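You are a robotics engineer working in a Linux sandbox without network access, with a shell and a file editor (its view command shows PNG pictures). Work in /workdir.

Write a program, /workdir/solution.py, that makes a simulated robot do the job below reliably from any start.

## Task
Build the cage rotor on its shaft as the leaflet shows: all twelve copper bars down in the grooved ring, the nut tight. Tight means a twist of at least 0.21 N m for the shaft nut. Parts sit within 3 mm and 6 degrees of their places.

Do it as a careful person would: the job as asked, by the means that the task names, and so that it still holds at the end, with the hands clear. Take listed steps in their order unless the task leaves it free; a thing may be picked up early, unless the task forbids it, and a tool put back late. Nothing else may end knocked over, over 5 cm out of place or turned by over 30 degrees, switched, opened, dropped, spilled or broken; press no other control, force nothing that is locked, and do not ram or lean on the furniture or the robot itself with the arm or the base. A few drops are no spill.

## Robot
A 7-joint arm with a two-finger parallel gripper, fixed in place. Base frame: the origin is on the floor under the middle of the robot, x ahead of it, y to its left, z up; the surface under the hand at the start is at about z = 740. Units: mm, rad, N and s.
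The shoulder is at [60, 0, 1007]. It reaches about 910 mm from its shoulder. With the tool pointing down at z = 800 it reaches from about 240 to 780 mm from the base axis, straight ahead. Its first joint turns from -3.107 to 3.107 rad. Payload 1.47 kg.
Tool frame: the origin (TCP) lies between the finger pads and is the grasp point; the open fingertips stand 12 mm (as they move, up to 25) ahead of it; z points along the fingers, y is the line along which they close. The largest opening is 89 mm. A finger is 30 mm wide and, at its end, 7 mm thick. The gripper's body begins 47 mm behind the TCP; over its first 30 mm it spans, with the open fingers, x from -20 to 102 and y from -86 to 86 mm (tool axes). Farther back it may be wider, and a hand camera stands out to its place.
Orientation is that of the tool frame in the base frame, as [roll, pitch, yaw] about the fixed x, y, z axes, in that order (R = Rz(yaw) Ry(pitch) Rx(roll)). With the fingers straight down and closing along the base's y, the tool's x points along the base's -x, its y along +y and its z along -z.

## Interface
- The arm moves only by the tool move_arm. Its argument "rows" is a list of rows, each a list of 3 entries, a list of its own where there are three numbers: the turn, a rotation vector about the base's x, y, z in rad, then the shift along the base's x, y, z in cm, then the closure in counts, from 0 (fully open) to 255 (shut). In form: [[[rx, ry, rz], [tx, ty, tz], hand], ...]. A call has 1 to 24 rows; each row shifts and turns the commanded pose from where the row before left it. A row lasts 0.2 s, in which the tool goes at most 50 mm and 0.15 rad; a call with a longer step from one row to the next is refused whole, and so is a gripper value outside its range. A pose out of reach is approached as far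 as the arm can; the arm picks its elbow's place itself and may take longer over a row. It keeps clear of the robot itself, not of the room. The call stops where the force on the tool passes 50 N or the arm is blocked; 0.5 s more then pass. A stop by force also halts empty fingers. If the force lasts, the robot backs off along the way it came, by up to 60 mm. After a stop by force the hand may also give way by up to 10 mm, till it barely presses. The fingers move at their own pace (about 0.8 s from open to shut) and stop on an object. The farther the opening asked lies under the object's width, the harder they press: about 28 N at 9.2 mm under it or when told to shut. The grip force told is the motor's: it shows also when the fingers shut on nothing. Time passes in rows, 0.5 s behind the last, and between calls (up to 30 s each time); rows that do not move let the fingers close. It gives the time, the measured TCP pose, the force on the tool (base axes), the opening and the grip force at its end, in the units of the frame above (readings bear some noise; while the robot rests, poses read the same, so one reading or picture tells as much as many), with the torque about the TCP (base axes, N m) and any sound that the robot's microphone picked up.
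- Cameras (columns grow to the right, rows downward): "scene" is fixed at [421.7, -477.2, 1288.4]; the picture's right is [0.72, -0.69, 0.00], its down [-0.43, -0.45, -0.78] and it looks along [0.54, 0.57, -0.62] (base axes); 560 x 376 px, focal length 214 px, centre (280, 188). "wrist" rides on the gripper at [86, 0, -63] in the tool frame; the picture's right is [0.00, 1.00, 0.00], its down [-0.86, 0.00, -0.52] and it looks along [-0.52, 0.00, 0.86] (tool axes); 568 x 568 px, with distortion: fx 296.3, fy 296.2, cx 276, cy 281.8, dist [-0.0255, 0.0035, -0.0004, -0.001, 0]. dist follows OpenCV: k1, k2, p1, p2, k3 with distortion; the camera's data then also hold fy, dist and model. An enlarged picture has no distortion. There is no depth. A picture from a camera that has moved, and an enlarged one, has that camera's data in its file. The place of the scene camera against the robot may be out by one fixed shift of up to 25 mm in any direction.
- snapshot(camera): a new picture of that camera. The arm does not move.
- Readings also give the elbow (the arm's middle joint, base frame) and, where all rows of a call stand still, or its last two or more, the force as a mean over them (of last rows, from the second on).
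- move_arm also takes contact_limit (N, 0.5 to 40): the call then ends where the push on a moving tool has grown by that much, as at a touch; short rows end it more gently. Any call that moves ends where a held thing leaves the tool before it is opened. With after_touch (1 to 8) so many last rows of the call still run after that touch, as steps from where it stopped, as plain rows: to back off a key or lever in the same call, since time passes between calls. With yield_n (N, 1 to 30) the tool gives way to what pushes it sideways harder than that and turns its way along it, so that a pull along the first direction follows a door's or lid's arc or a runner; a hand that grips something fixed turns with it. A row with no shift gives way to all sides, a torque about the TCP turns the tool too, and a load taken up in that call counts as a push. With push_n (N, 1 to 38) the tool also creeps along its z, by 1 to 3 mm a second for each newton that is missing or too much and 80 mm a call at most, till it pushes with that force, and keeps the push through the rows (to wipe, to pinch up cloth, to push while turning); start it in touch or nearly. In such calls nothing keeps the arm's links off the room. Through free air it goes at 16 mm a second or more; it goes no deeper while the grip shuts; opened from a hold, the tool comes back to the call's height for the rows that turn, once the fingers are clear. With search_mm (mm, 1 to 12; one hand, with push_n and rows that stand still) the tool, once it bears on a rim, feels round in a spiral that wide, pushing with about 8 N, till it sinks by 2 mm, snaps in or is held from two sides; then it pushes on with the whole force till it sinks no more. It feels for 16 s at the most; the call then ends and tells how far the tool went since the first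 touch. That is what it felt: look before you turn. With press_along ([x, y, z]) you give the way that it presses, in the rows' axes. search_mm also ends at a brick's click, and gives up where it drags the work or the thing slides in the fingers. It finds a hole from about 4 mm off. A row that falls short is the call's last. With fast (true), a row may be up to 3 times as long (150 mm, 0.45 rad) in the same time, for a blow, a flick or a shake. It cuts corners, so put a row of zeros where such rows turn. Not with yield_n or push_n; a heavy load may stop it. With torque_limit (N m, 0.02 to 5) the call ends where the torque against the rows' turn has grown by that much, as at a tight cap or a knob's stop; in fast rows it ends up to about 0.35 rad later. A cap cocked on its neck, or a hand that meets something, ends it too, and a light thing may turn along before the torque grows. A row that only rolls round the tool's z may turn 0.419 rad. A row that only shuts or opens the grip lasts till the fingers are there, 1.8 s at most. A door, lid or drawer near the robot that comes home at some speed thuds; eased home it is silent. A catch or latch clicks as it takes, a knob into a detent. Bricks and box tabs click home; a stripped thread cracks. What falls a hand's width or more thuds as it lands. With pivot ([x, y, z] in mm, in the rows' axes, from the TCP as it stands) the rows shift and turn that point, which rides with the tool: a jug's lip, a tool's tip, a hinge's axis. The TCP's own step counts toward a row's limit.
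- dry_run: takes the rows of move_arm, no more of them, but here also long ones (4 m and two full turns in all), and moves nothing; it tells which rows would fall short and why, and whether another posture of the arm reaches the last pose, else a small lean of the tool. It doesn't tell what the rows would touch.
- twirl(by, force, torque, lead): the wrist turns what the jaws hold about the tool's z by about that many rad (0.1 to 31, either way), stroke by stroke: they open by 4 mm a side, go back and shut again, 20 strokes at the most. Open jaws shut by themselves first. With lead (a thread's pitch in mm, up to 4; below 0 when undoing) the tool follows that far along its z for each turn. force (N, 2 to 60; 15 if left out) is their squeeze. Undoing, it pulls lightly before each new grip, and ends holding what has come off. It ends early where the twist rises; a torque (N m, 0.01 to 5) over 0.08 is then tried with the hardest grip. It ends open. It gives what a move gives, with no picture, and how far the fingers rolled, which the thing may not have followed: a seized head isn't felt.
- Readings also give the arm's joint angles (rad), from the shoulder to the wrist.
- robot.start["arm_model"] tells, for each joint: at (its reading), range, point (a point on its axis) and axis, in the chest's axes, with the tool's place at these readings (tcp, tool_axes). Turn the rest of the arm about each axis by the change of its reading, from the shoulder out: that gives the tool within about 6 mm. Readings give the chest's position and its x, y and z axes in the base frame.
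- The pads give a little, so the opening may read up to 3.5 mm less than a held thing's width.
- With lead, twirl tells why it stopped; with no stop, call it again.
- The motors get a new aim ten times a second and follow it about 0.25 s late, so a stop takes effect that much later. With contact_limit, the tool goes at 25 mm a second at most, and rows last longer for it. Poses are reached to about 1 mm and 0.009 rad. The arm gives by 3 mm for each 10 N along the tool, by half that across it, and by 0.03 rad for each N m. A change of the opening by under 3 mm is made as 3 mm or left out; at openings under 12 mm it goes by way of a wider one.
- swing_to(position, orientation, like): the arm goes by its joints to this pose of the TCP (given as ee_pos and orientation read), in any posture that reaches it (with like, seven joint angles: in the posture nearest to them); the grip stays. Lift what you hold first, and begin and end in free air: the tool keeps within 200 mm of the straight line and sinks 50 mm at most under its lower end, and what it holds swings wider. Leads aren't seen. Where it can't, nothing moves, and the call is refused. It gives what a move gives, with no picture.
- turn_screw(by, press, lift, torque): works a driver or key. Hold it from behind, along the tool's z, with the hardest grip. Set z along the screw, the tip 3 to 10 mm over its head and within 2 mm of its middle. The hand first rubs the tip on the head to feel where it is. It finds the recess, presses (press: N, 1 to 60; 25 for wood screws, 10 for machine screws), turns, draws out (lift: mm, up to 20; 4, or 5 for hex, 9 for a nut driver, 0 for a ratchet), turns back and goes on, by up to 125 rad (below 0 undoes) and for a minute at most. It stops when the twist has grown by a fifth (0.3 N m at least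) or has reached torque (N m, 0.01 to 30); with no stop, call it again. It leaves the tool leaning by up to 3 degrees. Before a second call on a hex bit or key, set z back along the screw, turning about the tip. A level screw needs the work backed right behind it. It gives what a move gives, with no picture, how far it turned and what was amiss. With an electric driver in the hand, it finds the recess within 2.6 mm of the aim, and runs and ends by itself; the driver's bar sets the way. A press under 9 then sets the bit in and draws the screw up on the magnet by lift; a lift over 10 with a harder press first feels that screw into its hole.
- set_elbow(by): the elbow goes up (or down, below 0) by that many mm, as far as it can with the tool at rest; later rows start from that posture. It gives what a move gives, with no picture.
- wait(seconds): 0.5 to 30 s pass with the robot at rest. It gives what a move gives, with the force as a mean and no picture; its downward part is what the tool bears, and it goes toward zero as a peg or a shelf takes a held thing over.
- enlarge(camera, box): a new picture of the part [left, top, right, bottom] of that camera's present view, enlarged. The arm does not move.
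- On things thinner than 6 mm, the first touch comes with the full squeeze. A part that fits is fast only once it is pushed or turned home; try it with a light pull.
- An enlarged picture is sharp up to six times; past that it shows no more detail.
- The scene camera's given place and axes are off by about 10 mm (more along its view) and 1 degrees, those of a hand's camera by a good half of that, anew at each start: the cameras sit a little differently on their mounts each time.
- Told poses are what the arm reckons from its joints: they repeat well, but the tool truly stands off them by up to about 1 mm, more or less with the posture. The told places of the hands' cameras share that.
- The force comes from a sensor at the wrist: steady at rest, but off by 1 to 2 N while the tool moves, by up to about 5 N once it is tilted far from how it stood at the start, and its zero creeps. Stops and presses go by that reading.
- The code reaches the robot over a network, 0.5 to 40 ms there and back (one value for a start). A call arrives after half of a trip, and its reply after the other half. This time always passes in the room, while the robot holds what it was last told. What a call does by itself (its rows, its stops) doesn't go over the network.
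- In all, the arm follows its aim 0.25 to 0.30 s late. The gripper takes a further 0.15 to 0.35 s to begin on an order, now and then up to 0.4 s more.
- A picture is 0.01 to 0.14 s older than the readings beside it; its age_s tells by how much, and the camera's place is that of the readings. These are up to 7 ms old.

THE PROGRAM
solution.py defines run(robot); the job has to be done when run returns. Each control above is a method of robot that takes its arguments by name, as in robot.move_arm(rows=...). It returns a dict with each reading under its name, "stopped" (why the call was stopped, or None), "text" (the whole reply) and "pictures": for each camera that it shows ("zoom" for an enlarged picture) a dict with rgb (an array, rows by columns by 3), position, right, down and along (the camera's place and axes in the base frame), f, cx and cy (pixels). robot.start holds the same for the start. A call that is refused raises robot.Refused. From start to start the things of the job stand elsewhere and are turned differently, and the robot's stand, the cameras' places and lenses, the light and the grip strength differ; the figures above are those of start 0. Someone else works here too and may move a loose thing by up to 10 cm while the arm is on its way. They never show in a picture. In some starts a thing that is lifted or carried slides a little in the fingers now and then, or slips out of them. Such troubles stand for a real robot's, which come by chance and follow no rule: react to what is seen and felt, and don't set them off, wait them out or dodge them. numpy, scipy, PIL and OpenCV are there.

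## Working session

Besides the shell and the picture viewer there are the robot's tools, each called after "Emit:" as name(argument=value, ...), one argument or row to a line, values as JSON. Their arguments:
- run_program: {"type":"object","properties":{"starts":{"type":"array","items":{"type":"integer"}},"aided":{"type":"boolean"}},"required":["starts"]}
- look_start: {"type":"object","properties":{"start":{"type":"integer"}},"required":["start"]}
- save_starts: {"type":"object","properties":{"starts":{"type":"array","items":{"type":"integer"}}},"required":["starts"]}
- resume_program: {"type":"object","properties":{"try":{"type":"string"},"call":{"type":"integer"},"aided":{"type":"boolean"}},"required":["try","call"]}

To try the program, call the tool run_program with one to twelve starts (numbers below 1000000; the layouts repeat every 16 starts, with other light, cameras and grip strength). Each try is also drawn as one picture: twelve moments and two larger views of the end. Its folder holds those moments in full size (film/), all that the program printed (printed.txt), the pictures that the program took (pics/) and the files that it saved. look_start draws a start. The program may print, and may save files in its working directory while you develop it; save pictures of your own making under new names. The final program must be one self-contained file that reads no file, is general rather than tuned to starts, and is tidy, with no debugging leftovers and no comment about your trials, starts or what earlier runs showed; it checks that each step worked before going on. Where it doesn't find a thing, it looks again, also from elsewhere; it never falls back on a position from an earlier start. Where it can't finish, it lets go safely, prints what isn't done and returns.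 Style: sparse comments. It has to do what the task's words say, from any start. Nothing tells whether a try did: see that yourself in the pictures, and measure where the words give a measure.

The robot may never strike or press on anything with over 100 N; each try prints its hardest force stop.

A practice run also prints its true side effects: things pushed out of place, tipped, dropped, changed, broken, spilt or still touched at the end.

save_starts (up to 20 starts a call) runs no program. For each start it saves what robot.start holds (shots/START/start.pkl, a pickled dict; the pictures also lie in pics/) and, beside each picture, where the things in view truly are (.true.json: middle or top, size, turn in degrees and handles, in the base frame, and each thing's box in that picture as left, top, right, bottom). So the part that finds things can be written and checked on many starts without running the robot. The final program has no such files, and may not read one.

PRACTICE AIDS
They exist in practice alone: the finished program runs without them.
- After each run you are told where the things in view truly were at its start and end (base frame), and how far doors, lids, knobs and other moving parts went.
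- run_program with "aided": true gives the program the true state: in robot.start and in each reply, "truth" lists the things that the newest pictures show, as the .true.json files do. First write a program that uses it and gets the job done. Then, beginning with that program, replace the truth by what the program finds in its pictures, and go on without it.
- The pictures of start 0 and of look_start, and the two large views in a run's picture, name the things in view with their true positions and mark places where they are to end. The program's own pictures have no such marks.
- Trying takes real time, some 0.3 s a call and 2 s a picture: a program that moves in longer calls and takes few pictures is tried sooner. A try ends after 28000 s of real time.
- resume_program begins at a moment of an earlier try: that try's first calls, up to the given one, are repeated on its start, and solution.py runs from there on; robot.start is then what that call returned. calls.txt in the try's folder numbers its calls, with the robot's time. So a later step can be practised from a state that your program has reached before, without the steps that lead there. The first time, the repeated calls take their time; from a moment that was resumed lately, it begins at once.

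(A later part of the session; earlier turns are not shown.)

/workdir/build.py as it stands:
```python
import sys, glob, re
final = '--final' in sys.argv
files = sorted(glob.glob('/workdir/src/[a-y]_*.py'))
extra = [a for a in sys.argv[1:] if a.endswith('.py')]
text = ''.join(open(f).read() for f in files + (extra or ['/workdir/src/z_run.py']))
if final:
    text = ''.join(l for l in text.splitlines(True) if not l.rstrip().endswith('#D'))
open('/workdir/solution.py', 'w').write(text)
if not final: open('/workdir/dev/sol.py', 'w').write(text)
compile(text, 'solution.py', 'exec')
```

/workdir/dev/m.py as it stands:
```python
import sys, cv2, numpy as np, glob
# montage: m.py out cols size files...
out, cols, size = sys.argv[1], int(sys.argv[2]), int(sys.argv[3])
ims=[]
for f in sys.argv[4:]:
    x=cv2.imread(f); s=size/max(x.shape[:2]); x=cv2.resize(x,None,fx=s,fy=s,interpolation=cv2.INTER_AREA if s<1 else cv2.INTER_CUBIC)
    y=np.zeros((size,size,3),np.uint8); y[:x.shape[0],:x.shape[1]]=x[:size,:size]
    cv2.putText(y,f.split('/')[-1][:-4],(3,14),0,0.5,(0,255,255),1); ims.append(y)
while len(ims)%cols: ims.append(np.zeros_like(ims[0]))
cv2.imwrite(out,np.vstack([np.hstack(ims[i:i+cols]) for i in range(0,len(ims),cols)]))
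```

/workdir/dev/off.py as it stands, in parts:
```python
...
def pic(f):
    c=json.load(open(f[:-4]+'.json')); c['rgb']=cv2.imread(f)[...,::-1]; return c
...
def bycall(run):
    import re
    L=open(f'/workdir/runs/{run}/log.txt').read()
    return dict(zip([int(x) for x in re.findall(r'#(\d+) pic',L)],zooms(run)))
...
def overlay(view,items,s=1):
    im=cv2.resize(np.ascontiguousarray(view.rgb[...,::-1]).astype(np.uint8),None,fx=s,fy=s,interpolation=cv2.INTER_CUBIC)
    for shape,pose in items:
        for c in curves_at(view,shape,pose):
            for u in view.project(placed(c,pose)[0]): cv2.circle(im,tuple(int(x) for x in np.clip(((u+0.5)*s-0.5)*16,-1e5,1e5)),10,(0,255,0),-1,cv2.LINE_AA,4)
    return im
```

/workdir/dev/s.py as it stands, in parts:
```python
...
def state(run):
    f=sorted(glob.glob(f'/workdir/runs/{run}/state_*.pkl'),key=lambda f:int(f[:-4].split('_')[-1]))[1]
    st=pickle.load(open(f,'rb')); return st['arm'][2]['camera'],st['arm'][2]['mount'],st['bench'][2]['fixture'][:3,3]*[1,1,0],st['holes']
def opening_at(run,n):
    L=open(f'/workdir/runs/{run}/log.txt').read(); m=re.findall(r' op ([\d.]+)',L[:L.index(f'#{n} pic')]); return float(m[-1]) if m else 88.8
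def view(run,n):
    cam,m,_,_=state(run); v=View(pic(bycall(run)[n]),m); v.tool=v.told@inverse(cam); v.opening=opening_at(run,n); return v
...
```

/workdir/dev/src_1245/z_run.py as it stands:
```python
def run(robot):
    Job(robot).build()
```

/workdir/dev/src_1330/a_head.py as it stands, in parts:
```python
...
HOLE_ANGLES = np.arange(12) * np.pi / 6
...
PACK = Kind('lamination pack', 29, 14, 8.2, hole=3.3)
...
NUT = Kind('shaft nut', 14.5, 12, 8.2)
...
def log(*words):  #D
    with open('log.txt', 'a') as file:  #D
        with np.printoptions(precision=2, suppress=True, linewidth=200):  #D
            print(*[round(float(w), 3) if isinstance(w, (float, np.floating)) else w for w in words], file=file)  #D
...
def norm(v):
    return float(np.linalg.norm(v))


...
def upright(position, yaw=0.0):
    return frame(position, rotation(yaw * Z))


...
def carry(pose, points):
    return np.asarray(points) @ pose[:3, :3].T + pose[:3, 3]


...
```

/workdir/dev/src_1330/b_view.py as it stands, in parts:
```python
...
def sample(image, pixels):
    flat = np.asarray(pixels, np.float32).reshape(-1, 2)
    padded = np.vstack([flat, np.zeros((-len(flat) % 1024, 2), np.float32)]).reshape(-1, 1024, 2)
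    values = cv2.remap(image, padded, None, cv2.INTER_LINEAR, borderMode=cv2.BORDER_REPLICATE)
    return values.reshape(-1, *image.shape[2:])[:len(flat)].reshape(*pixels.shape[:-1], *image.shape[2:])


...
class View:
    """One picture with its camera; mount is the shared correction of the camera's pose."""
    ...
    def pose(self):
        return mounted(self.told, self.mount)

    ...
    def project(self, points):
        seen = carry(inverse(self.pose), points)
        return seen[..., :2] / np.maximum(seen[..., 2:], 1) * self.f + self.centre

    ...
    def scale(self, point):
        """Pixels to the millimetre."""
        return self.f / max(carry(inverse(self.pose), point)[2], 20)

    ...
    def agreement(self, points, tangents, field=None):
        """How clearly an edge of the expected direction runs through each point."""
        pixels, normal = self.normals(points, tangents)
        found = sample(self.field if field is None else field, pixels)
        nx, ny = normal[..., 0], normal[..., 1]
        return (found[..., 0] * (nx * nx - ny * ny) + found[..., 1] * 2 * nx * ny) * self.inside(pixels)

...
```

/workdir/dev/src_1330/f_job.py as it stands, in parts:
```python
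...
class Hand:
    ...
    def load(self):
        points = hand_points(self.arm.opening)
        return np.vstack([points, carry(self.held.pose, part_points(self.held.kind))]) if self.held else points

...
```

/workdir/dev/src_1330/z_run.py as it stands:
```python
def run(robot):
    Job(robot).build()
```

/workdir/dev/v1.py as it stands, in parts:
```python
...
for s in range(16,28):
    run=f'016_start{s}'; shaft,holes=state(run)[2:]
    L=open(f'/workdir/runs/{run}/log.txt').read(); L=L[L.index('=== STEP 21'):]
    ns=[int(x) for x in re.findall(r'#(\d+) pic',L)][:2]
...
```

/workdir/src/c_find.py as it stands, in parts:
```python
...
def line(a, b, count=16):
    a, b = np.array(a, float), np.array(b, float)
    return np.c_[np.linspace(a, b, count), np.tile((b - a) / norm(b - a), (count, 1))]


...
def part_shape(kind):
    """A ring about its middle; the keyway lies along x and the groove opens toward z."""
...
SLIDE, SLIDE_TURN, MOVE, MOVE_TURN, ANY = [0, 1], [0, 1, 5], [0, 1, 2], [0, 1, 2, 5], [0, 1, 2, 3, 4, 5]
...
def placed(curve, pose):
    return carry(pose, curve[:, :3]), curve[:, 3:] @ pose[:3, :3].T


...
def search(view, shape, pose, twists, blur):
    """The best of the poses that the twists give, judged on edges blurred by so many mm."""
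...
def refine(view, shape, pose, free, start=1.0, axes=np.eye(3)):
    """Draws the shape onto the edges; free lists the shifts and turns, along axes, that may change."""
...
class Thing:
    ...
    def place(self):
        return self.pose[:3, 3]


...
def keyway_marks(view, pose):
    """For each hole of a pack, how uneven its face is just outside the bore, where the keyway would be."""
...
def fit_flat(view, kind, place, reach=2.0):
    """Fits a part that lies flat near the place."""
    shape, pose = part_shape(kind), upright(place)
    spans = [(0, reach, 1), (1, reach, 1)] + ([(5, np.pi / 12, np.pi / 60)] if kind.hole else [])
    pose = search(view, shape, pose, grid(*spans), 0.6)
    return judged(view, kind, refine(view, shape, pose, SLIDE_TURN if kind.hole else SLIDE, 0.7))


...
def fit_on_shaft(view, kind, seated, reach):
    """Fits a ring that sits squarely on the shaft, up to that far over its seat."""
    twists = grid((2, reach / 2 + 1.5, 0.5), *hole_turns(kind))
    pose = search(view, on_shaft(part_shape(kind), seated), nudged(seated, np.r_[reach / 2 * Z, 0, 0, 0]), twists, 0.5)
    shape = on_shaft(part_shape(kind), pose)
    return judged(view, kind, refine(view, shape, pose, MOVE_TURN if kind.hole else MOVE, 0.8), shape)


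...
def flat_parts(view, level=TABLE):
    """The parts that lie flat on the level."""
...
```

```bash
cd /workdir; sed -n 335,520p runs/016_start17/log.txt | grep -v "pic drift" | sed -E "s/ err \[[^]]*\] J \[[^]]*\]//" | cut -c1-210; cat runs/016_start17/printed.txt
```

```text
bar in hole 3 0.986 0.337
=== STEP 10 after call 214
  #215 t332 mv [ 600.51 -260.41  857.68   -1.04    0.      0.  ] F [-0.1 -0.3  0.4] op 16.0 0.0
bar 11 [-1.11  0.65  0.  ] 0.986 [-1.04 -0.   -0.  ]
  #217 t334 mv [ 599.39 -259.76  819.68   -1.04    0.      0.  ] F [ 0.  -0.3  0.6] op 16.0 0.0
  #219 t336 mv [ 599.62 -260.12  819.45   -1.05   -0.     -0.  ] F [-0.1 -0.2  0.6] op 5.9 27.1
  #220 t337 mv [ 599.62 -260.12  859.45   -1.05   -0.     -0.  ] F [-0.1 -0.3  0.3] op 5.9 26.7
hole 815.447 4 -1.043
  #221 t339 mv [ 640.13 -156.06  982.45   -1.04   -0.     -0.  ] F [ 0.  -0.2  0.4] op 5.9 26.8
in hand copper bar 0.985 [-7.51 -0.12 37.33] [-0.   -0.12  0.9 ] [ 0.  0. -0.] 
  #223 t340 mv [ 640.03 -156.12  983.62   -1.04   -0.     -0.  ] F [-0.2 -0.3  0.4] op 5.9 26.5
  #224 t343 mv [ 640.03 -156.12  928.35   -1.04   -0.     -0.  ] F [-0.2 -0.3  0.4] op 5.9 26.6
in hand copper bar 0.992 [-20.56   0.6   69.  ] [-13.04   0.72  31.67] [ -0.37 -13.26   0.02] SLIDE
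   feed from 823.211 to 788.3 fix [-0.85  3.19  3.81 -0.05 -9.93 -5.88] aside [0. 0. 0. 0. 0. 0.]
  #226 t346 mv [ 639.14 -152.69  897.19   -1.04   -0.2    -0.12] F [ 1.  -1.6  1.5] op 5.9 27.2
  #227 t348 mv [ 639.14 -152.69  897.19   -1.04   -0.2    -0.12] F [0.  0.  0.7] op 16.0 0.0
  #228 t348 mv [ 639.14 -152.69  933.79   -1.04   -0.2    -0.12] F [-0.1  0.   0.6] op 16.0 0.0
  #229 t350 mv [ 639.86 -155.72  930.68   -1.04    0.      0.  ] F [-0.2 -0.2  0.5] op 16.0 0.1
bar in hole 4 0.088 -2.396
  #231 t351 mv [ 639.86 -155.72  960.68   -1.04    0.      0.  ] F [-0.3 -0.3  0.4] op 16.0 0.1
bar in hole 4 0.174 55.961
  #233 t354 mv [ 355.48 -238.94 1100.     -0.68   -0.39   -0.48] F [0.1 0.  0.8] op 88.7 0.0
  #237 t356 mv [ 435.73  -56.79 1100.     -0.15   -0.09   -0.61] F [ 0.  -0.2  0.8] op 88.7 0.1
  #241 t358 mv [ 412.89  140.95 1100.      0.38    0.23   -0.58] F [ 0.  -0.2  0.8] op 88.7 0.0
rack [ 572.3  -333.36  770.  ] {0, 1, 2, 3, 4, 5, 6} loose [('drill', [506.8, 105.3], 1.0), ('shaft', [696.8, -235.5], 1.0), ('space', [679.4, -484.9], 0.94), ('shaft', [691.4, -159.8], 0.76)]
hunt copper bar [[712.0, -141.0]]
  #245 t372 mv [ 705.79 -111.22  948.      1.79    0.      0.  ] F [-0.3 -0.3  0.3] op 88.7 0.0
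  #247 t376 mv [ 721.91 -142.6   950.     -0.21   -0.02   -0.1 ] F [-0.2 -0.1  0.7] op 88.7 0.0
  #249 t380 mv [ 694.3  -164.55  948.     -2.21    0.      0.  ] F [-0.2 -0.1  0.5] op 88.7 0.1
fallen copper bar [ 712.27 -144.02  743.4 ] [0.01 1.   0.02] support 0.869 colour 0.965
UNWIND [0.26, 0.92, -1.012, 1.058, 0.747, 1.503, 1.641]
  #251 t385 mv [ 695.31 -163.14  973.22   -2.22    0.      0.  ] F [-0.2 -0.1  0.4] op 88.7 0.0
  #252 t388 mv [ 430.    0. 1100.    0.    0.    0.] F [-0.2 -0.1  0.6] op 88.7 0.2
  #253 swing [ 430.     0.2 1099.4   -0.     0.    -0. ] [0.0, -0.36, 0.0, 2.019, 0.0, 1.482, 0.0]
grasp copper bar 20.06 8.711 [ 712.58 -108.25  769.48   -1.58   -0.8     0.01] 22
grasp copper bar 20.06 8.711 [ 712.58 -108.25  769.48   -1.58   -0.8     0.01] 22
  #254 t396 mv [ 712.58 -108.25  819.48   -1.58   -0.8     0.01] F [-0.4  0.3  1. ] op 22.0 0.1
  #255 t401 mv [ 712.58 -108.25  766.48   -1.58   -0.8     0.01] F [-1.4  0.3  2.1] op 22.0 0.0 stopped in row 19: the force on the tool changed by as much as was asked; the commanded pose now lies on the row's
  #257 t402 mv [ 712.56 -108.9   768.65   -1.58   -0.8     0.01] F [-0.3  0.2  0.9] op 5.9 26.6
  #258 t403 mv [ 712.56 -108.9   798.65   -1.58   -0.8     0.01] F [-0.3  0.1  0.6] op 5.9 26.7
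in hand copper bar 0.983 [10.62  0.49 30.49] [  4.46   0.49 -12.32] [ 0.54 31.07 -0.45] SLIDE
set down copper bar 0.003 [680.24  37.75 769.35   0.06   0.02  -0.28]
  #260 t409 mv [680.24  37.75 794.35   0.06   0.02  -0.28] F [-0.1  0.   0.7] op 5.9 27.2
  #261 t412 mv [680.24  37.75 767.35   0.06   0.02  -0.28] F [ 0.2 -0.1  1.1] op 5.9 26.7 stopped in row 10: the force on the tool changed by as much as was asked; the commanded pose now lies on the row's line,
  #262 t413 mv [680.24  37.75 768.55   0.06   0.02  -0.28] F [-0.1 -0.8  1.5] op 15.7 0.1
  #263 t414 mv [680.24  37.75 808.55   0.06   0.02  -0.28] F [-0.2 -0.1  1.1] op 16.0 0.0
  #264 t417 mv [ 412.89  140.95 1100.      0.38    0.23   -0.58] F [ 0.  -0.2  0.5] op 88.7 0.0
  #268 t419 mv [ 435.73  -56.79 1100.     -0.15   -0.09   -0.61] F [-0.1  0.1  0.8] op 88.7 0.1
  #272 t422 mv [ 355.48 -238.94 1100.     -0.68   -0.39   -0.48] F [-0.2  0.3  1. ] op 88.7 0.1
rack [ 572.09 -333.21  770.  ] {0, 1, 2, 3, 4, 5, 6} loose [('drill', [507.0, 105.7], 1.0), ('shaft', [697.4, -235.7], 1.0), ('space', [679.3, -484.9], 0.96), ('shaft', [690.3, -159.2], 0.82)]
hunt copper bar [[700.0, 39.0], [702.0, 37.0], [691.0, 35.0]]
  #276 t438 mv [686.17  65.92 948.     2.06   0.     0.  ] F [-0.1 -0.1  1. ] op 88.7 0.0
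  #277 t439 mv [686.17  65.92 948.     2.06   0.     0.  ] F [-0.4 -0.2  0.7] op 88.7 0.1
  #279 t442 mv [730.25  41.31 948.     0.06   0.     0.  ] F [-0.3 -0.2  0.5] op 88.7 0.1
  #281 t446 mv [689.53  11.47 948.    -1.94   0.     0.  ] F [-0.1  0.   0.6] op 88.7 0.0
fallen copper bar [701.51  37.8  743.44] [1.   0.06 0.01] support 0.857 colour 0.963
grasp copper bar 0.0 33.34 [728.46  39.39 766.01   0.06   0.     0.  ] 22
grasp copper bar 0.0 33.34 [728.46  39.39 766.01   0.06   0.     0.  ] 22
  #283 t453 mv [728.46  39.39 816.01   0.06   0.     0.  ] F [ 0.  -0.2  0.5] op 22.9 0.0
  #284 t457 mv [728.46  39.39 763.01   0.06   0.     0.  ] F [-0.4 -0.1  1. ] op 22.9 0.0 stopped in row 19: the force on the tool changed by as much as was asked; the commanded pose now lies on the row's line,
  #286 t459 mv [728.15  39.71 765.44   0.06  -0.    -0.  ] F [-0.1 -0.3  0.6] op 5.9 26.7
  #287 t460 mv [728.15  39.71 795.44   0.06  -0.    -0.  ] F [-0.1  0.1  0.4] op 5.9 26.9
hole 822.243 4 0.707
  #288 t462 mv [ 619.76 -163.7   972.93    0.71    1.02   -1.19] F [-0.4 -0.2  0. ] op 0.0 22.8 stopped in row 5: the held thing left the tool; the commanded pose is now the measured one
LOST the copper bar has left the hand
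  #289 t464 mv [ 639.86 -155.72  930.68   -1.04    0.      0.  ] F [-0.3 -0.2  0.6] op 0.0 22.8
bar in hole 4 0.075 3.904
  #291 t465 mv [ 639.86 -155.72  960.68   -1.04    0.      0.  ] F [-0.2  0.   0.5] op 0.0 22.7
bar in hole 4 0.177 34.661
  #293 t468 mv [ 355.48 -238.94 1100.     -0.68   -0.39   -0.48] F [-0.1  0.2  0.8] op 88.7 0.1
  #297 t470 mv [ 435.73  -56.79 1100.     -0.15   -0.09   -0.61] F [0.  0.1 0.9] op 88.7 0.0
  #301 t472 mv [ 412.89  140.95 1100.      0.38    0.23   -0.58] F [ 0.1 -0.2  0.7] op 88.7 0.0
rack [ 572.28 -333.46  770.  ] {0, 1, 2, 3, 4, 5, 6} loose [('drill', [506.8, 105.1], 1.0), ('shaft', [697.3, -235.8], 1.0), ('space', [679.1, -484.8], 0.96)]
hunt copper bar [[692.0, 36.0], [700.0, 38.0], [700.0, 41.0]]
  #305 t485 mv [677.88  62.63 948.     2.06   0.     0.  ] F [-0.2  0.3  0.5] op 88.7 0.1
  #307 t489 mv [721.85  37.82 948.     0.06   0.     0.  ] F [-0.2  0.   0.6] op 88.7 0.0
UNWIND [0.525, 0.949, -0.995, 0.979, 0.747, 1.531, -0.298]
  #309 t490 mv [722.    38.38 973.24   0.05  -0.     0.  ] F [-0.2  0.   0.4] op 88.7 0.0
  #310 t492 mv [ 430.    0. 1100.    0.    0.    0.] F [-0.5  0.1  0.9] op 88.7 0.0
  #311 swing [ 430.3    0.4 1100.3   -0.     0.    -0. ] [0.007, -0.361, -0.005, 2.021, 0.0, 1.478, 0.005]
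  #312 t499 mv [680.99   8.16 948.    -1.94   0.     0.  ] F [0.1 0.2 0.4] op 88.7 0.1
fallen copper bar [701.61  39.47 743.18] [-1.   -0.06 -0.01] support 0.893 colour 0.97
grasp copper bar 0.002 32.987 [728.56  41.21 765.69   0.06   0.     0.  ] 22
grasp copper bar 0.002 32.987 [728.56  41.21 765.69   0.06   0.     0.  ] 22
  #314 t506 mv [728.56  41.21 815.69   0.06   0.     0.  ] F [-0.1 -0.1  0.5] op 22.3 0.1
  #315 t511 mv [728.56  41.21 762.69   0.06   0.     0.  ] F [-0.3 -0.1  1.2] op 22.3 0.2 stopped in row 19: the force on the tool changed by as much as was asked; the commanded pose now lies on the row's line,
  #317 t512 mv [728.67  40.75 765.39   0.06  -0.01  -0.  ] F [-0.3  0.2  0.6] op 5.9 27.4
  #318 t513 mv [728.67  40.75 795.39   0.06  -0.01  -0.  ] F [-0.2  0.1  0.4] op 5.9 26.6
hole 822.671 4 0.457
  #319 t518 mv [ 616.51 -159.16  973.27    0.46    0.69   -1.4 ] F [ 0.4 -0.1  0.8] op 5.9 26.8
in hand copper bar 0.996 [-26.08   0.6   22.06] [ 1.02  0.6  -0.13] [-0.   -0.27  0.01] 
  #321 t520 mv [ 616.24 -158.62  973.58    0.46    0.69   -1.41] F [ 0.2 -0.3  0.7] op 5.9 26.9
  #322 t523 mv [ 616.24 -158.62  917.15    0.46    0.69   -1.41] F [0.1 0.  0.7] op 5.9 27.3
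in hand copper bar 0.989 [-27.13   0.6   15.86] [-1.06 -0.   -6.2 ] [ -0.08 -12.88   0.42] SLIDE
   feed from 854.037 to 846.263 fix [  0.21  -0.24  -3.29   0.11   5.07 -10.16] aside [-0.01  0.04  0.    0.    0.    0.  ]
  #324 t525 mv [ 616.84 -158.58  906.25    0.46    0.79   -1.61] F [-1.3 -0.8  5.6] op 5.9 26.6
  #325 t526 mv [ 616.84 -158.58  906.25    0.46    0.79   -1.61] F [ 0.2 -0.2  0.7] op 16.0 0.0 heard: thud
  #326 t528 mv [ 616.84 -158.58  999.43    0.46    0.79   -1.61] F [ 0.3 -0.2  0.8] op 16.0 0.0
  #327 t533 mv [ 639.86 -155.72  930.68   -1.04    0.      0.  ] F [-0.3  0.1  0.6] op 16.0 0.0
bar in hole 4 0.079 3.81
  #329 t534 mv [ 639.86 -155.72  960.68   -1.04    0.      0.  ] F [-0.1  0.2  0.6] op 16.0 0.0
bar in hole 4 0.152 56.139
  #331 t537 mv [ 355.48 -238.94 1100.     -0.68   -0.39   -0.48] F [-0.3  0.4  1. ] op 88.7 0.2
  #335 t539 mv [ 435.73  -56.79 1100.     -0.15   -0.09   -0.61] F [-0.3  0.2  0.9] op 88.7 0.0
  #339 t541 mv [ 412.89  140.95 1100.      0.38    0.23   -0.58] F [-0.1  0.   0.7] op 88.7 0.0
rack [ 572.54 -333.49  770.  ] {0, 1, 2, 3, 4, 5, 6} loose [('drill', [507.2, 105.6], 1.0), ('shaft', [697.3, -235.7], 1.0), ('space', [679.6, -484.8], 0.98), ('shaft', [690.5, -159.5], 0.76)]
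hunt copper bar [[484.0, -290.0], [476.0, -296.0], [482.0, -291.0], [486.0, -287.0], [486.0, -287.0]]
  #343 t554 mv [ 489.33 -260.21  948.      1.4     0.      0.  ] F [-0.2  0.   0.4] op 88.7 0.0
UNWIND [0.41, 0.232, -1.026, 1.939, 0.222, 1.094, -2.108]
  #345 t555 mv [ 489.07 -260.69  973.16    1.4     0.      0.  ] F [-0.2  0.3  0.5] op 88.7 0.1
  #346 t558 mv [ 430.    0. 1100.    0.    0.   -0.] F [-0.3  0.5  0.6] op 88.7 0.1
  #347 swing [ 430.7   -0.  1099.9    0.    -0.    -0. ] [0.007, -0.36, -0.005, 2.019, -0.002, 1.478, 0.0]
  #348 t561 mv [ 509.02 -306.7   948.     -0.6     0.      0.  ] F [-0.4 -0.2  0.6] op 88.7 0.1
  #350 t565 mv [ 458.55 -305.26  948.     -2.6     0.      0.  ] F [-0.2  0.   0.6] op 88.7 0.2
fallen copper bar [ 482.57 -291.24  743.02] [ 0.77  0.64 -0.02] support 0.893 colour 0.961
grasp copper bar 0.749 15.804 [ 503.29 -273.94  764.7     0.7     0.      0.  ] 22
grasp copper bar 0.749 15.804 [ 503.29 -273.94  764.7     0.7     0.      0.  ] 22
  #352 t574 mv [ 503.29 -273.94  814.7     0.7     0.      0.  ] F [-0.1  0.6  0.5] op 22.0 0.0
  #353 t574 mv [ 503.29 -273.94  814.7     0.7     0.      0.  ] F [-0.1  0.1  0.6] op 22.0 0.0
  #354 t579 mv [ 503.29 -273.94  761.7     0.7     0.      0.  ] F [-0.5  0.5  1.4] op 22.0 0.4 stopped in row 19: the force on the tool changed by as much as was asked; the commanded pose now lies on the row's
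  #356 t580 mv [ 504.17 -275.55  765.27    0.69   -0.     -0.01] F [-0.3  0.3  1.1] op 5.9 27.4
the lamination pack has left the hand; looking again
the copper bar has left the hand; looking again
Stopped: the nut is not on the shaft. Not done: tightening the nut.
```

```bash
cd /workdir/dev; python3 - <<'E'
from s import *
run='016_start17'; B=bycall(run)
import subprocess
subprocess.run(['python3','m.py','/tmp/m.png','4','450']+[B[n] for n in (222,225,230,232,259,320,323,328)])
E
```

```text
(no output)
```

View /tmp/m.png

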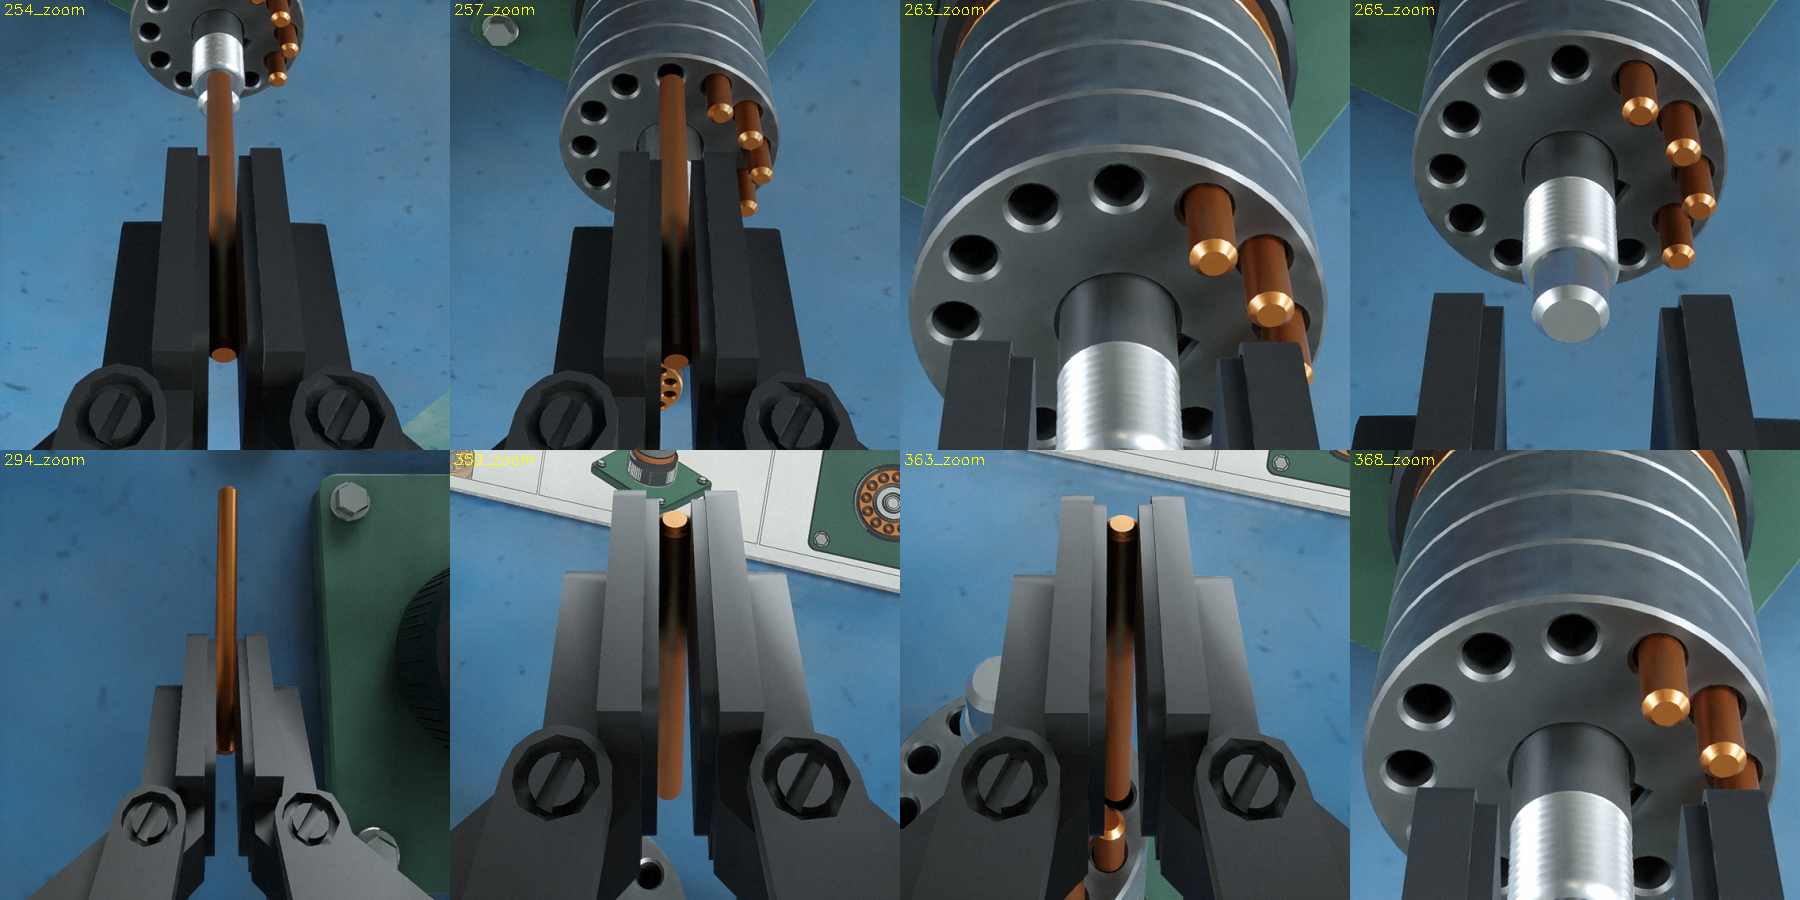

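```bash
cd /workdir/dev; python3 - <<'E'
from s import *
run='016_start17'; B=bycall(run)
ims=[]
for n in (234,235,236,238,239,240,242,243,244):
    v=view(run,n)
    for t in flat_parts(v):
        if t.kind is NUT and t.place[1]>-200:
            print(n,t.place,t.score); ims.append(cv2.resize(overlay(v,[(part_shape(NUT),t.pose)]),(600,600)))
for r,ln in (('016_start17',120),('016_start17',152),('016_start20',227),('016_start16',181)):
    L=open(f'/workdir/runs/{r}/log.txt').read().split('\n'); print(L[ln-1],L[ln])
    n=int(re.search(r'#(\d+)',L[ln-2]).group(1)); ims.append(cv2.resize(cv2.imread(bycall(r)[n]),(600,600)))
r='016_start23'; L=open(f'/workdir/runs/{r}/log.txt').read().split('\n'); print(L[451]); n=int(re.search(r'#(\d+)',L[450]).group(1)); ims.append(cv2.resize(cv2.imread(bycall(r)[n]),(600,600)))
while len(ims)%3: ims.append(ims[-1]*0)
cv2.imwrite('/tmp/m.png',np.vstack([np.hstack(ims[i:i+3]) for i in range(0,len(ims),3)]))
E
cd ..; grep -h -B1 -A3 "bar in hole [0-9]* [0-9.]* -[12]\." runs/016_start{19,21,27}/log.txt | cut -c1-150; sed -n 455,475p runs/016_start27/log.txt | cut -c1-200
```

```text
234 [ 932.04 -154.97  746.  ] 0.734375
238 [893.   121.86 746.  ] 0.765625
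238 [ 691.45 -159.84  746.  ] 0.7604166666666667
238 [ 925.06 -171.69  746.  ] 0.7447916666666667
238 [954.19  72.5  746.  ] 0.7083333333333334
239 [ 924.95 -171.51  746.  ] 0.7291666666666667
239 [ 691.21 -159.59  746.  ] 0.71875
243 [897.26  99.89 746.  ] 0.7152777777777777
243 [959.91  34.62 746.  ] 0.6875
243 [ 913.37 -174.22  746.  ] 0.6197916666666667
flat lamination pack [638.31 -31.77 747.4 ] [-0.34  0.58  0.4 ] 0.943    keyway [1.26 0.96 0.47]
flat lamination pack [637.42 152.28 747.27] [0.03 0.08 0.27] 0.943    keyway [1.56 1.   0.34]
flat lamination pack [682.08 152.6  747.08] [-0.21 -0.32  0.08] 0.944    keyway [1.68 1.09 0.62]
flat lamination pack [681.28 152.27 746.84] [-0.1  -0.29 -0.16] 0.942    keyway [2.05 1.45 0.63]
in hand copper bar 0.64 [-6.1  -0.02 37.11] [-0.06 -0.02 -0.24] [-0.01 -0.15 -0.  ] 
  #294 pic drift [ 0.57 -0.66  0.26  0.6  -0.01  0.41]
bar in hole 7 0.622 -1.473
=== STEP 14 after call 294
  #295 t446 mv [ 612.34 -267.48  857.68    1.04    0.      0.  ] err [0.56 0.88 0.12] J [-0.4  0.6  0.   1.5 -0.   1.  -1.5] F [-0.2  0.2 -0.2] op 16.
  #296 pic drift [ 0.07  0.3  -0.12 -0.02 -0.19 -0.  ]
--
  #331 pic drift [-0.75 -0.35  0.11  0.29 -0.06  0.23]
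bar in hole 11 0.611 -2.339
=== STEP 18 after call 331
grasp drilled ring 8.838 15.348 [ 771.64 -163.99  765.35   -0.23   -0.05   -0.2 ] 74
grasp drilled ring 8.838 15.348 [ 771.64 -163.99  765.35   -0.23   -0.05   -0.2 ] 74
--
  #185 pic drift [ 0.33  0.46  0.4  -0.    0.39  0.38]
bar in hole 3 0.625 -1.925
=== STEP 10 after call 185
  #186 t291 mv [ 558.41 -424.02  857.68   -1.      0.      0.  ] err [ 0.19  0.22 -0.88] J [-0.6  0.8 -0.2  1.3  0.1  1.1  0.2] F [ 0.1 -0.1 -0.1] op 
  #187 pic drift [-0.14 -0.56 -0.78 -0.08  0.12  0.14]
  #296 pic drift [-0.19 -0.46 -0.1  -0.21  0.17 -0.28]
in hand copper bar 0.984 [-15.37  -0.58  35.74] [ 0.25  0.02 -0.12] [ 0.01  0.48 -0.  ] 
   feed from 854.084 to 816.335 fix [ 0.12  0.54 -0.05  0.1  -0.45 -0.07] aside [0.03 0.03 0.   0.   0.   0.  ]
  #297 t442 mv [ 510.68 -154.97  891.69    2.1     0.21    0.12] err [-0.48 -0.33 -0.49] J [-0.7  0.3  0.4  1.9  0.1  1.1 -2.5] F [ 0.3  0.1 -0.2] op 5.9 27.1
  #298 t444 mv [ 510.68 -154.97  891.69    2.1     0.21    0.12] err [-0.48 -0.33 -0.49] J [-0.7  0.3  0.4  1.9  0.1  1.1 -2.5] F [ 0.1  0.1 -0.1] op 15.8 0.1
  #299 t445 mv [ 510.68 -154.97  933.82    2.1     0.21    0.12] err [-0.48 -0.43  0.38] J [-0.7  0.2  0.4  1.9  0.1  1.3 -2.5] F [ 0.2 -0.1 -0.4] op 15.8 0.0
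  #300 t446 mv [ 510.02 -154.82  930.68    2.1     0.      0.  ] err [-0.22  0.62 -0.38] J [-0.7  0.1  0.4  2.1 -0.   1.  -2.4] F [ 0.3 -0.1 -0.3] op 15.8 0.0
  #301 pic drift [ 0.19  0.61 -0.02  0.18 -0.59 -0.2 ]
bar in hole 10 0.972 0.441
=== STEP 17 after call 301
  #302 t451 mv [ 652.98 -471.39  859.39   -0.08   -0.02   -0.24] err [-0.58 -0.91 -0.99] J [-0.7  1.1  0.   0.7  0.1  1.1 -0.7] F [ 0.1  0.  -0.2] op 15.8 0.0
  #303 pic drift [-0.05 -2.05 -0.75 -0.17  0.14 -0.41]
bar 0 [6.79 5.17 0.  ] 0.362 [-0.08 -0.02 -0.24]
LOST a bar is not where it was
  #304 t452 mv [ 643.55 -465.96  928.94   -0.08   -0.02   -0.25] err [0.05 0.56 0.66] J [-0.7  1.   0.   0.7  0.1  1.2 -0.7] F [ 0.2  0.1 -0.5] op 15.8 0.1
  #305 t456 mv [ 355.48 -238.94 1100.     -0.68   -0.39   -0.48] err [-0.08  0.44  0.2 ] J [-0.4 -0.8 -0.2  2.6 -0.3  0.8  0.2] F [-0.1  0.2  0.1] op 88.8 0.1
  #306 pic drift [ 0.17 -0.74  0.28 -0.2  -0.33 -0.32]
  #307 pic drift [ 0.04  0.03 -0.18  0.    0.03  0.06]
  #308 pic drift [-0.03 -0.08  0.01  0.    0.02  0.03]
  #309 t458 mv [ 435.73  -56.79 1100.     -0.15   -0.09   -0.61] err [-0.63  1.49  0.5 ] J [-0.  -0.8 -0.1  2.6 -0.1  0.8  0.1] F [ 0.  -0.1 -0.2] op 88.8 0.1
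  #310 pic drift [ 0.1   0.69  0.68  0.48  0.06 -0.16]
```

View /tmp/m.png

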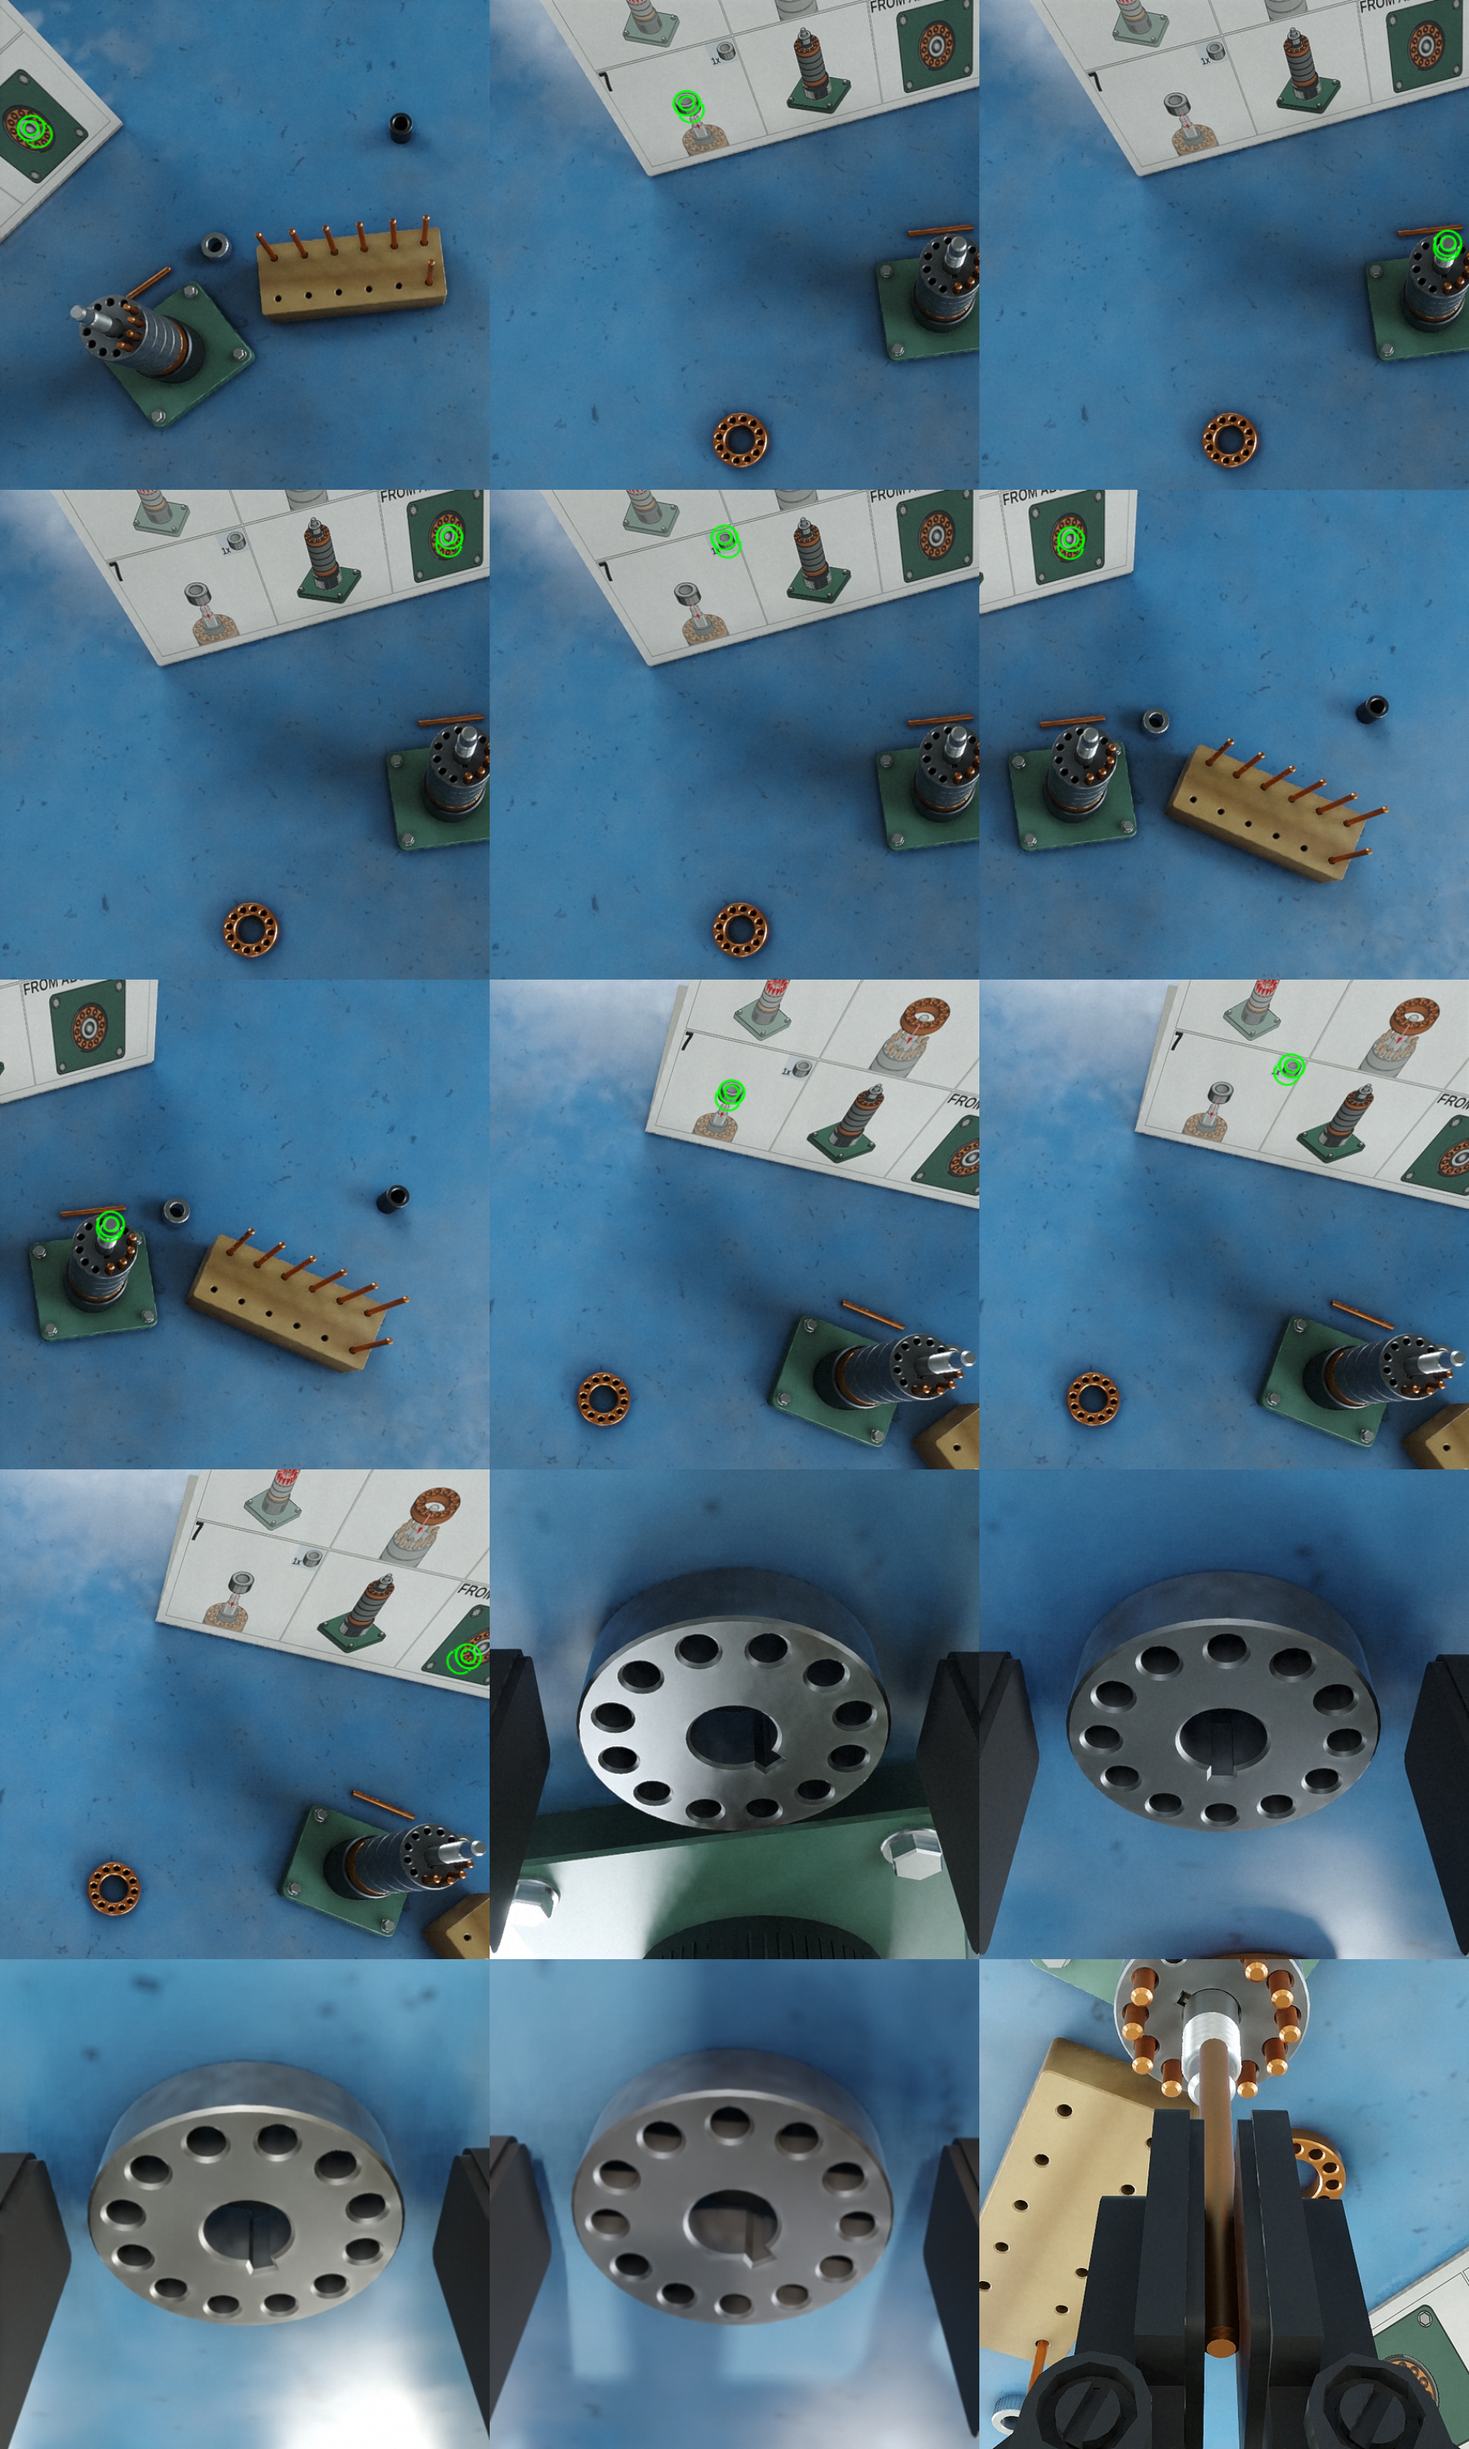

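```bash
cd /workdir; python3 build.py; cd dev; cat > v2.py <<'E'
from s import *
import re,dataclasses
data=[]
for s in range(16,28):
    run=f'016_start{s}'; shaft,holes=state(run)[2:]
    L=open(f'/workdir/runs/{run}/log.txt').read(); L=L[L.index('=== STEP 21'):]
    for n in re.findall(r'#(\d+) pic[^\n]*\non shaft',L): data.append((s,int(n),view(run,int(n)),upright(shaft+872*Z,holes)))
for r,h in ((14.5,12),(14.75,12),(14.85,12),(14.75,12.5),(14.75,13)):
    K=dataclasses.replace(NUT,radius=r,height=h); out=[]
    for s,n,v,w in data:
        w=upright(w[:3,3]+(h-12)/2*Z)
        t=fit_on_shaft(v,K,w,12); out.append([t.score,*(t.place-w[:3,3])])
    out=np.array(out); print(r,h,'score',out[:,0].min().round(2),out[:,0].mean().round(2),'xy',out[:,1:3].mean(0),'\n  ',np.sort(out[:,3]).round(1))
E
python3 v2.py; cat > v3.py <<'E'
from s import *
import re,pickle
data=[]
for run in [os.path.basename(r) for r in sorted(glob.glob('/workdir/runs/01[16]_start*'))] if (os:=__import__('os')) else []:
    L=open(f'/workdir/runs/{run}/log.txt').read(); B=bycall(run); cam,m,_,_=state(run)
    for n,p in re.findall(r'#(\d+) pic[^\n]*\nflat lamination pack \[([^\]]*)\][^\n]*\n   keyway',L):
        v=View(pic(B[int(n)]),m); place=np.array(p.split(),float)
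        t=fit_flat(v,PACK,place,1); pose=refine(v,part_shape(PACK),t.pose,MOVE_TURN,0.4)
        c=v.project(pose[:3,3]+7*Z); sc=v.scale(pose[:3,3]); 
        data.append((run,int(n),B[int(n)],m,pose,keyway_marks(v,pose)))
pickle.dump(data,open('/tmp/keys.pkl','wb')); print(len(data))
E
python3 v3.py
```

```text
14.5 12 score 0.89 0.95 xy [ 0.68 -0.3 ] 
   [ 1.7  1.8  1.9  1.9  1.9  1.9  2.   2.1  2.1  2.1  2.2  2.2  2.2  2.2  2.3  2.3  3.2  6.   6.4  6.6  6.7  6.7  6.8  6.8  7.5 10.2 10.2 10.3 10.3 10.4 10.4 10.5 10.6 10.7 11.  11.1 11.1]
14.75 12 score 0.89 0.95 xy [-0.66  0.04] 
   [-0.5 -0.3 -0.2 -0.2 -0.2 -0.1 -0.1 -0.1 -0.1 -0.   0.1  0.1  0.2  0.3  0.3  0.3  1.2  3.8  4.3  4.5  4.5  4.7  4.7  4.9  5.6  7.7  7.8  7.9  8.   8.   8.2  8.3  8.3  8.4  8.6  8.9  9. ]
14.85 12 score 0.86 0.94 xy [-1.19  0.17] 
   [-1.3 -1.1 -1.1 -1.  -1.  -1.  -0.9 -0.9 -0.9 -0.8 -0.7 -0.7 -0.6 -0.5 -0.4 -0.4  0.4  3.   3.4  3.4  3.7  3.7  3.9  4.   4.8  6.7  6.8  6.9  7.1  7.1  7.3  7.4  7.5  7.5  7.7  8.   8.2]
14.75 12.5 score 0.88 0.95 xy [-0.82  0.07] 
   [-1.2 -1.  -0.9 -0.9 -0.9 -0.8 -0.8 -0.8 -0.7 -0.7 -0.6 -0.6 -0.5 -0.5 -0.4 -0.3  0.5  3.2  3.3  3.6  3.8  3.9  4.1  4.2  4.8  7.   7.2  7.2  7.2  7.3  7.5  7.5  7.6  7.7  7.9  8.1  8.2]
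14.75 13 score 0.9 0.95 xy [-0.89  0.08] 
   [-1.7 -1.7 -1.6 -1.5 -1.5 -1.4 -1.4 -1.3 -1.3 -1.3 -1.2 -1.2 -1.2 -1.  -0.9 -0.9 -0.3  2.5  2.8  2.9  3.   3.3  3.4  3.7  4.3  6.4  6.5  6.6  6.7  6.7  6.9  7.   7.   7.1  7.2  7.5  7.5]
228
```

```bash
cd /workdir/dev; cat > v4.py <<'E'
from s import *
import pickle
data=pickle.load(open('/tmp/keys.pkl','rb'))
views=[View(pic(f),m) for _,_,f,m,_,_ in data]
x,y=np.meshgrid(np.arange(4,16,0.05),np.arange(-6,6,0.05)); P=np.dstack([x,y,np.full(x.shape,7.)])
acc=0
for v,(run,n,f,m,pose,marks) in zip(views,data):
    p=pose@upright([0,0,0],HOLE_ANGLES[marks.argmax()]); acc=acc+np.linalg.norm(sample(v.field,v.project(carry(p,P))),axis=2)
acc/=len(data); cv2.imwrite('/tmp/m.png',cv2.resize((acc*255).astype(np.uint8),None,fx=3,fy=3))
print('along x',np.round(acc[110:130].mean(0)[::4],2)); print('along y',np.round(acc[:,110:130].mean(1)[::4],2))
def margins(fn):
    out=[]
    for v,(run,n,f,m,pose,marks) in zip(views,data):
        k=fn(v,pose,marks); i=marks.argmax(); out.append(k[i]-np.delete(k,i).max())
    return np.sort(out)
print(margins(lambda v,p,m:m)[:10])
for half,end,z in ((2.3,10.8,7),(2.6,11,7),(2.8,11.3,7),(3,11.5,7),(2.3,10.6,6.3)):
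    curve=np.vstack([line([9,s*half,z],[end,s*half,z],8) for s in (-1,1)]+[line([end,-half,z],[end,half,z],16)])
    def edges(v,p,m): return np.array([v.agreement(*placed(curve,p@upright([0,0,0],a))).mean() for a in HOLE_ANGLES])
    e=margins(edges); print(half,end,z,e[:10],np.median(e)); print('   both',margins(lambda v,p,m:m+4*edges(v,p,m))[:10])
E
python3 v4.py
```

```text
along x [0.39 0.39 0.39 0.4  0.42 0.43 0.44 0.45 0.45 0.46 0.45 0.44 0.45 0.46 0.46 0.45 0.44 0.45 0.45 0.46 0.46 0.46 0.46 0.47 0.47 0.46 0.48 0.51 0.55 0.58 0.63 0.68 0.66 0.65 0.61 0.57 0.73 0.85 0.81
 0.6  0.51 0.51 0.51 0.51 0.51 0.49 0.48 0.43 0.29 0.13 0.07 0.07 0.07 0.07 0.07 0.07 0.07 0.07 0.07 0.06]
along y [0.07 0.07 0.08 0.09 0.12 0.15 0.18 0.22 0.26 0.32 0.42 0.51 0.52 0.52 0.6  0.82 0.85 0.75 0.66 0.71 0.73 0.7  0.7  0.68 0.67 0.66 0.64 0.61 0.6  0.61 0.62 0.62 0.63 0.63 0.64 0.64 0.67 0.7  0.71
 0.71 0.71 0.64 0.62 0.73 0.87 0.85 0.56 0.3  0.25 0.24 0.22 0.2  0.18 0.16 0.14 0.12 0.1  0.08 0.07 0.07]
[0.3  0.31 0.55 0.59 0.6  0.84 0.84 0.92 0.95 0.97]
2.3 10.8 7 [-0.36 -0.34 -0.33 -0.33 -0.31 -0.31 -0.31 -0.28 -0.27 -0.27] 0.20777577407963885
   both [-0.26  0.28  0.29  0.41  0.46  0.58  0.65  0.81  0.82  0.83]
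2.6 11 7 [-0.12 -0.07 -0.06 -0.05 -0.04 -0.04 -0.03 -0.02 -0.01 -0.01] 0.30005026273555796
   both [0.59 1.25 1.29 1.41 1.5  1.51 1.51 1.53 1.54 1.58]
2.8 11.3 7 [0.1  0.11 0.11 0.14 0.15 0.18 0.18 0.19 0.19 0.2 ] 0.577433642547321
   both [1.81 1.94 1.97 2.18 2.31 2.35 2.41 2.46 2.46 2.47]
3 11.5 7 [0.03 0.16 0.19 0.21 0.22 0.25 0.25 0.25 0.26 0.27] 0.6243576454412951
   both [1.93 2.11 2.13 2.23 2.34 2.37 2.38 2.44 2.83 2.84]
2.3 10.6 6.3 [0.37 0.42 0.46 0.48 0.49 0.49 0.5  0.5  0.52 0.52] 0.6840456692332206
   both [3.13 3.48 3.48 3.54 3.56 3.56 3.59 3.61 3.71 3.78]
```

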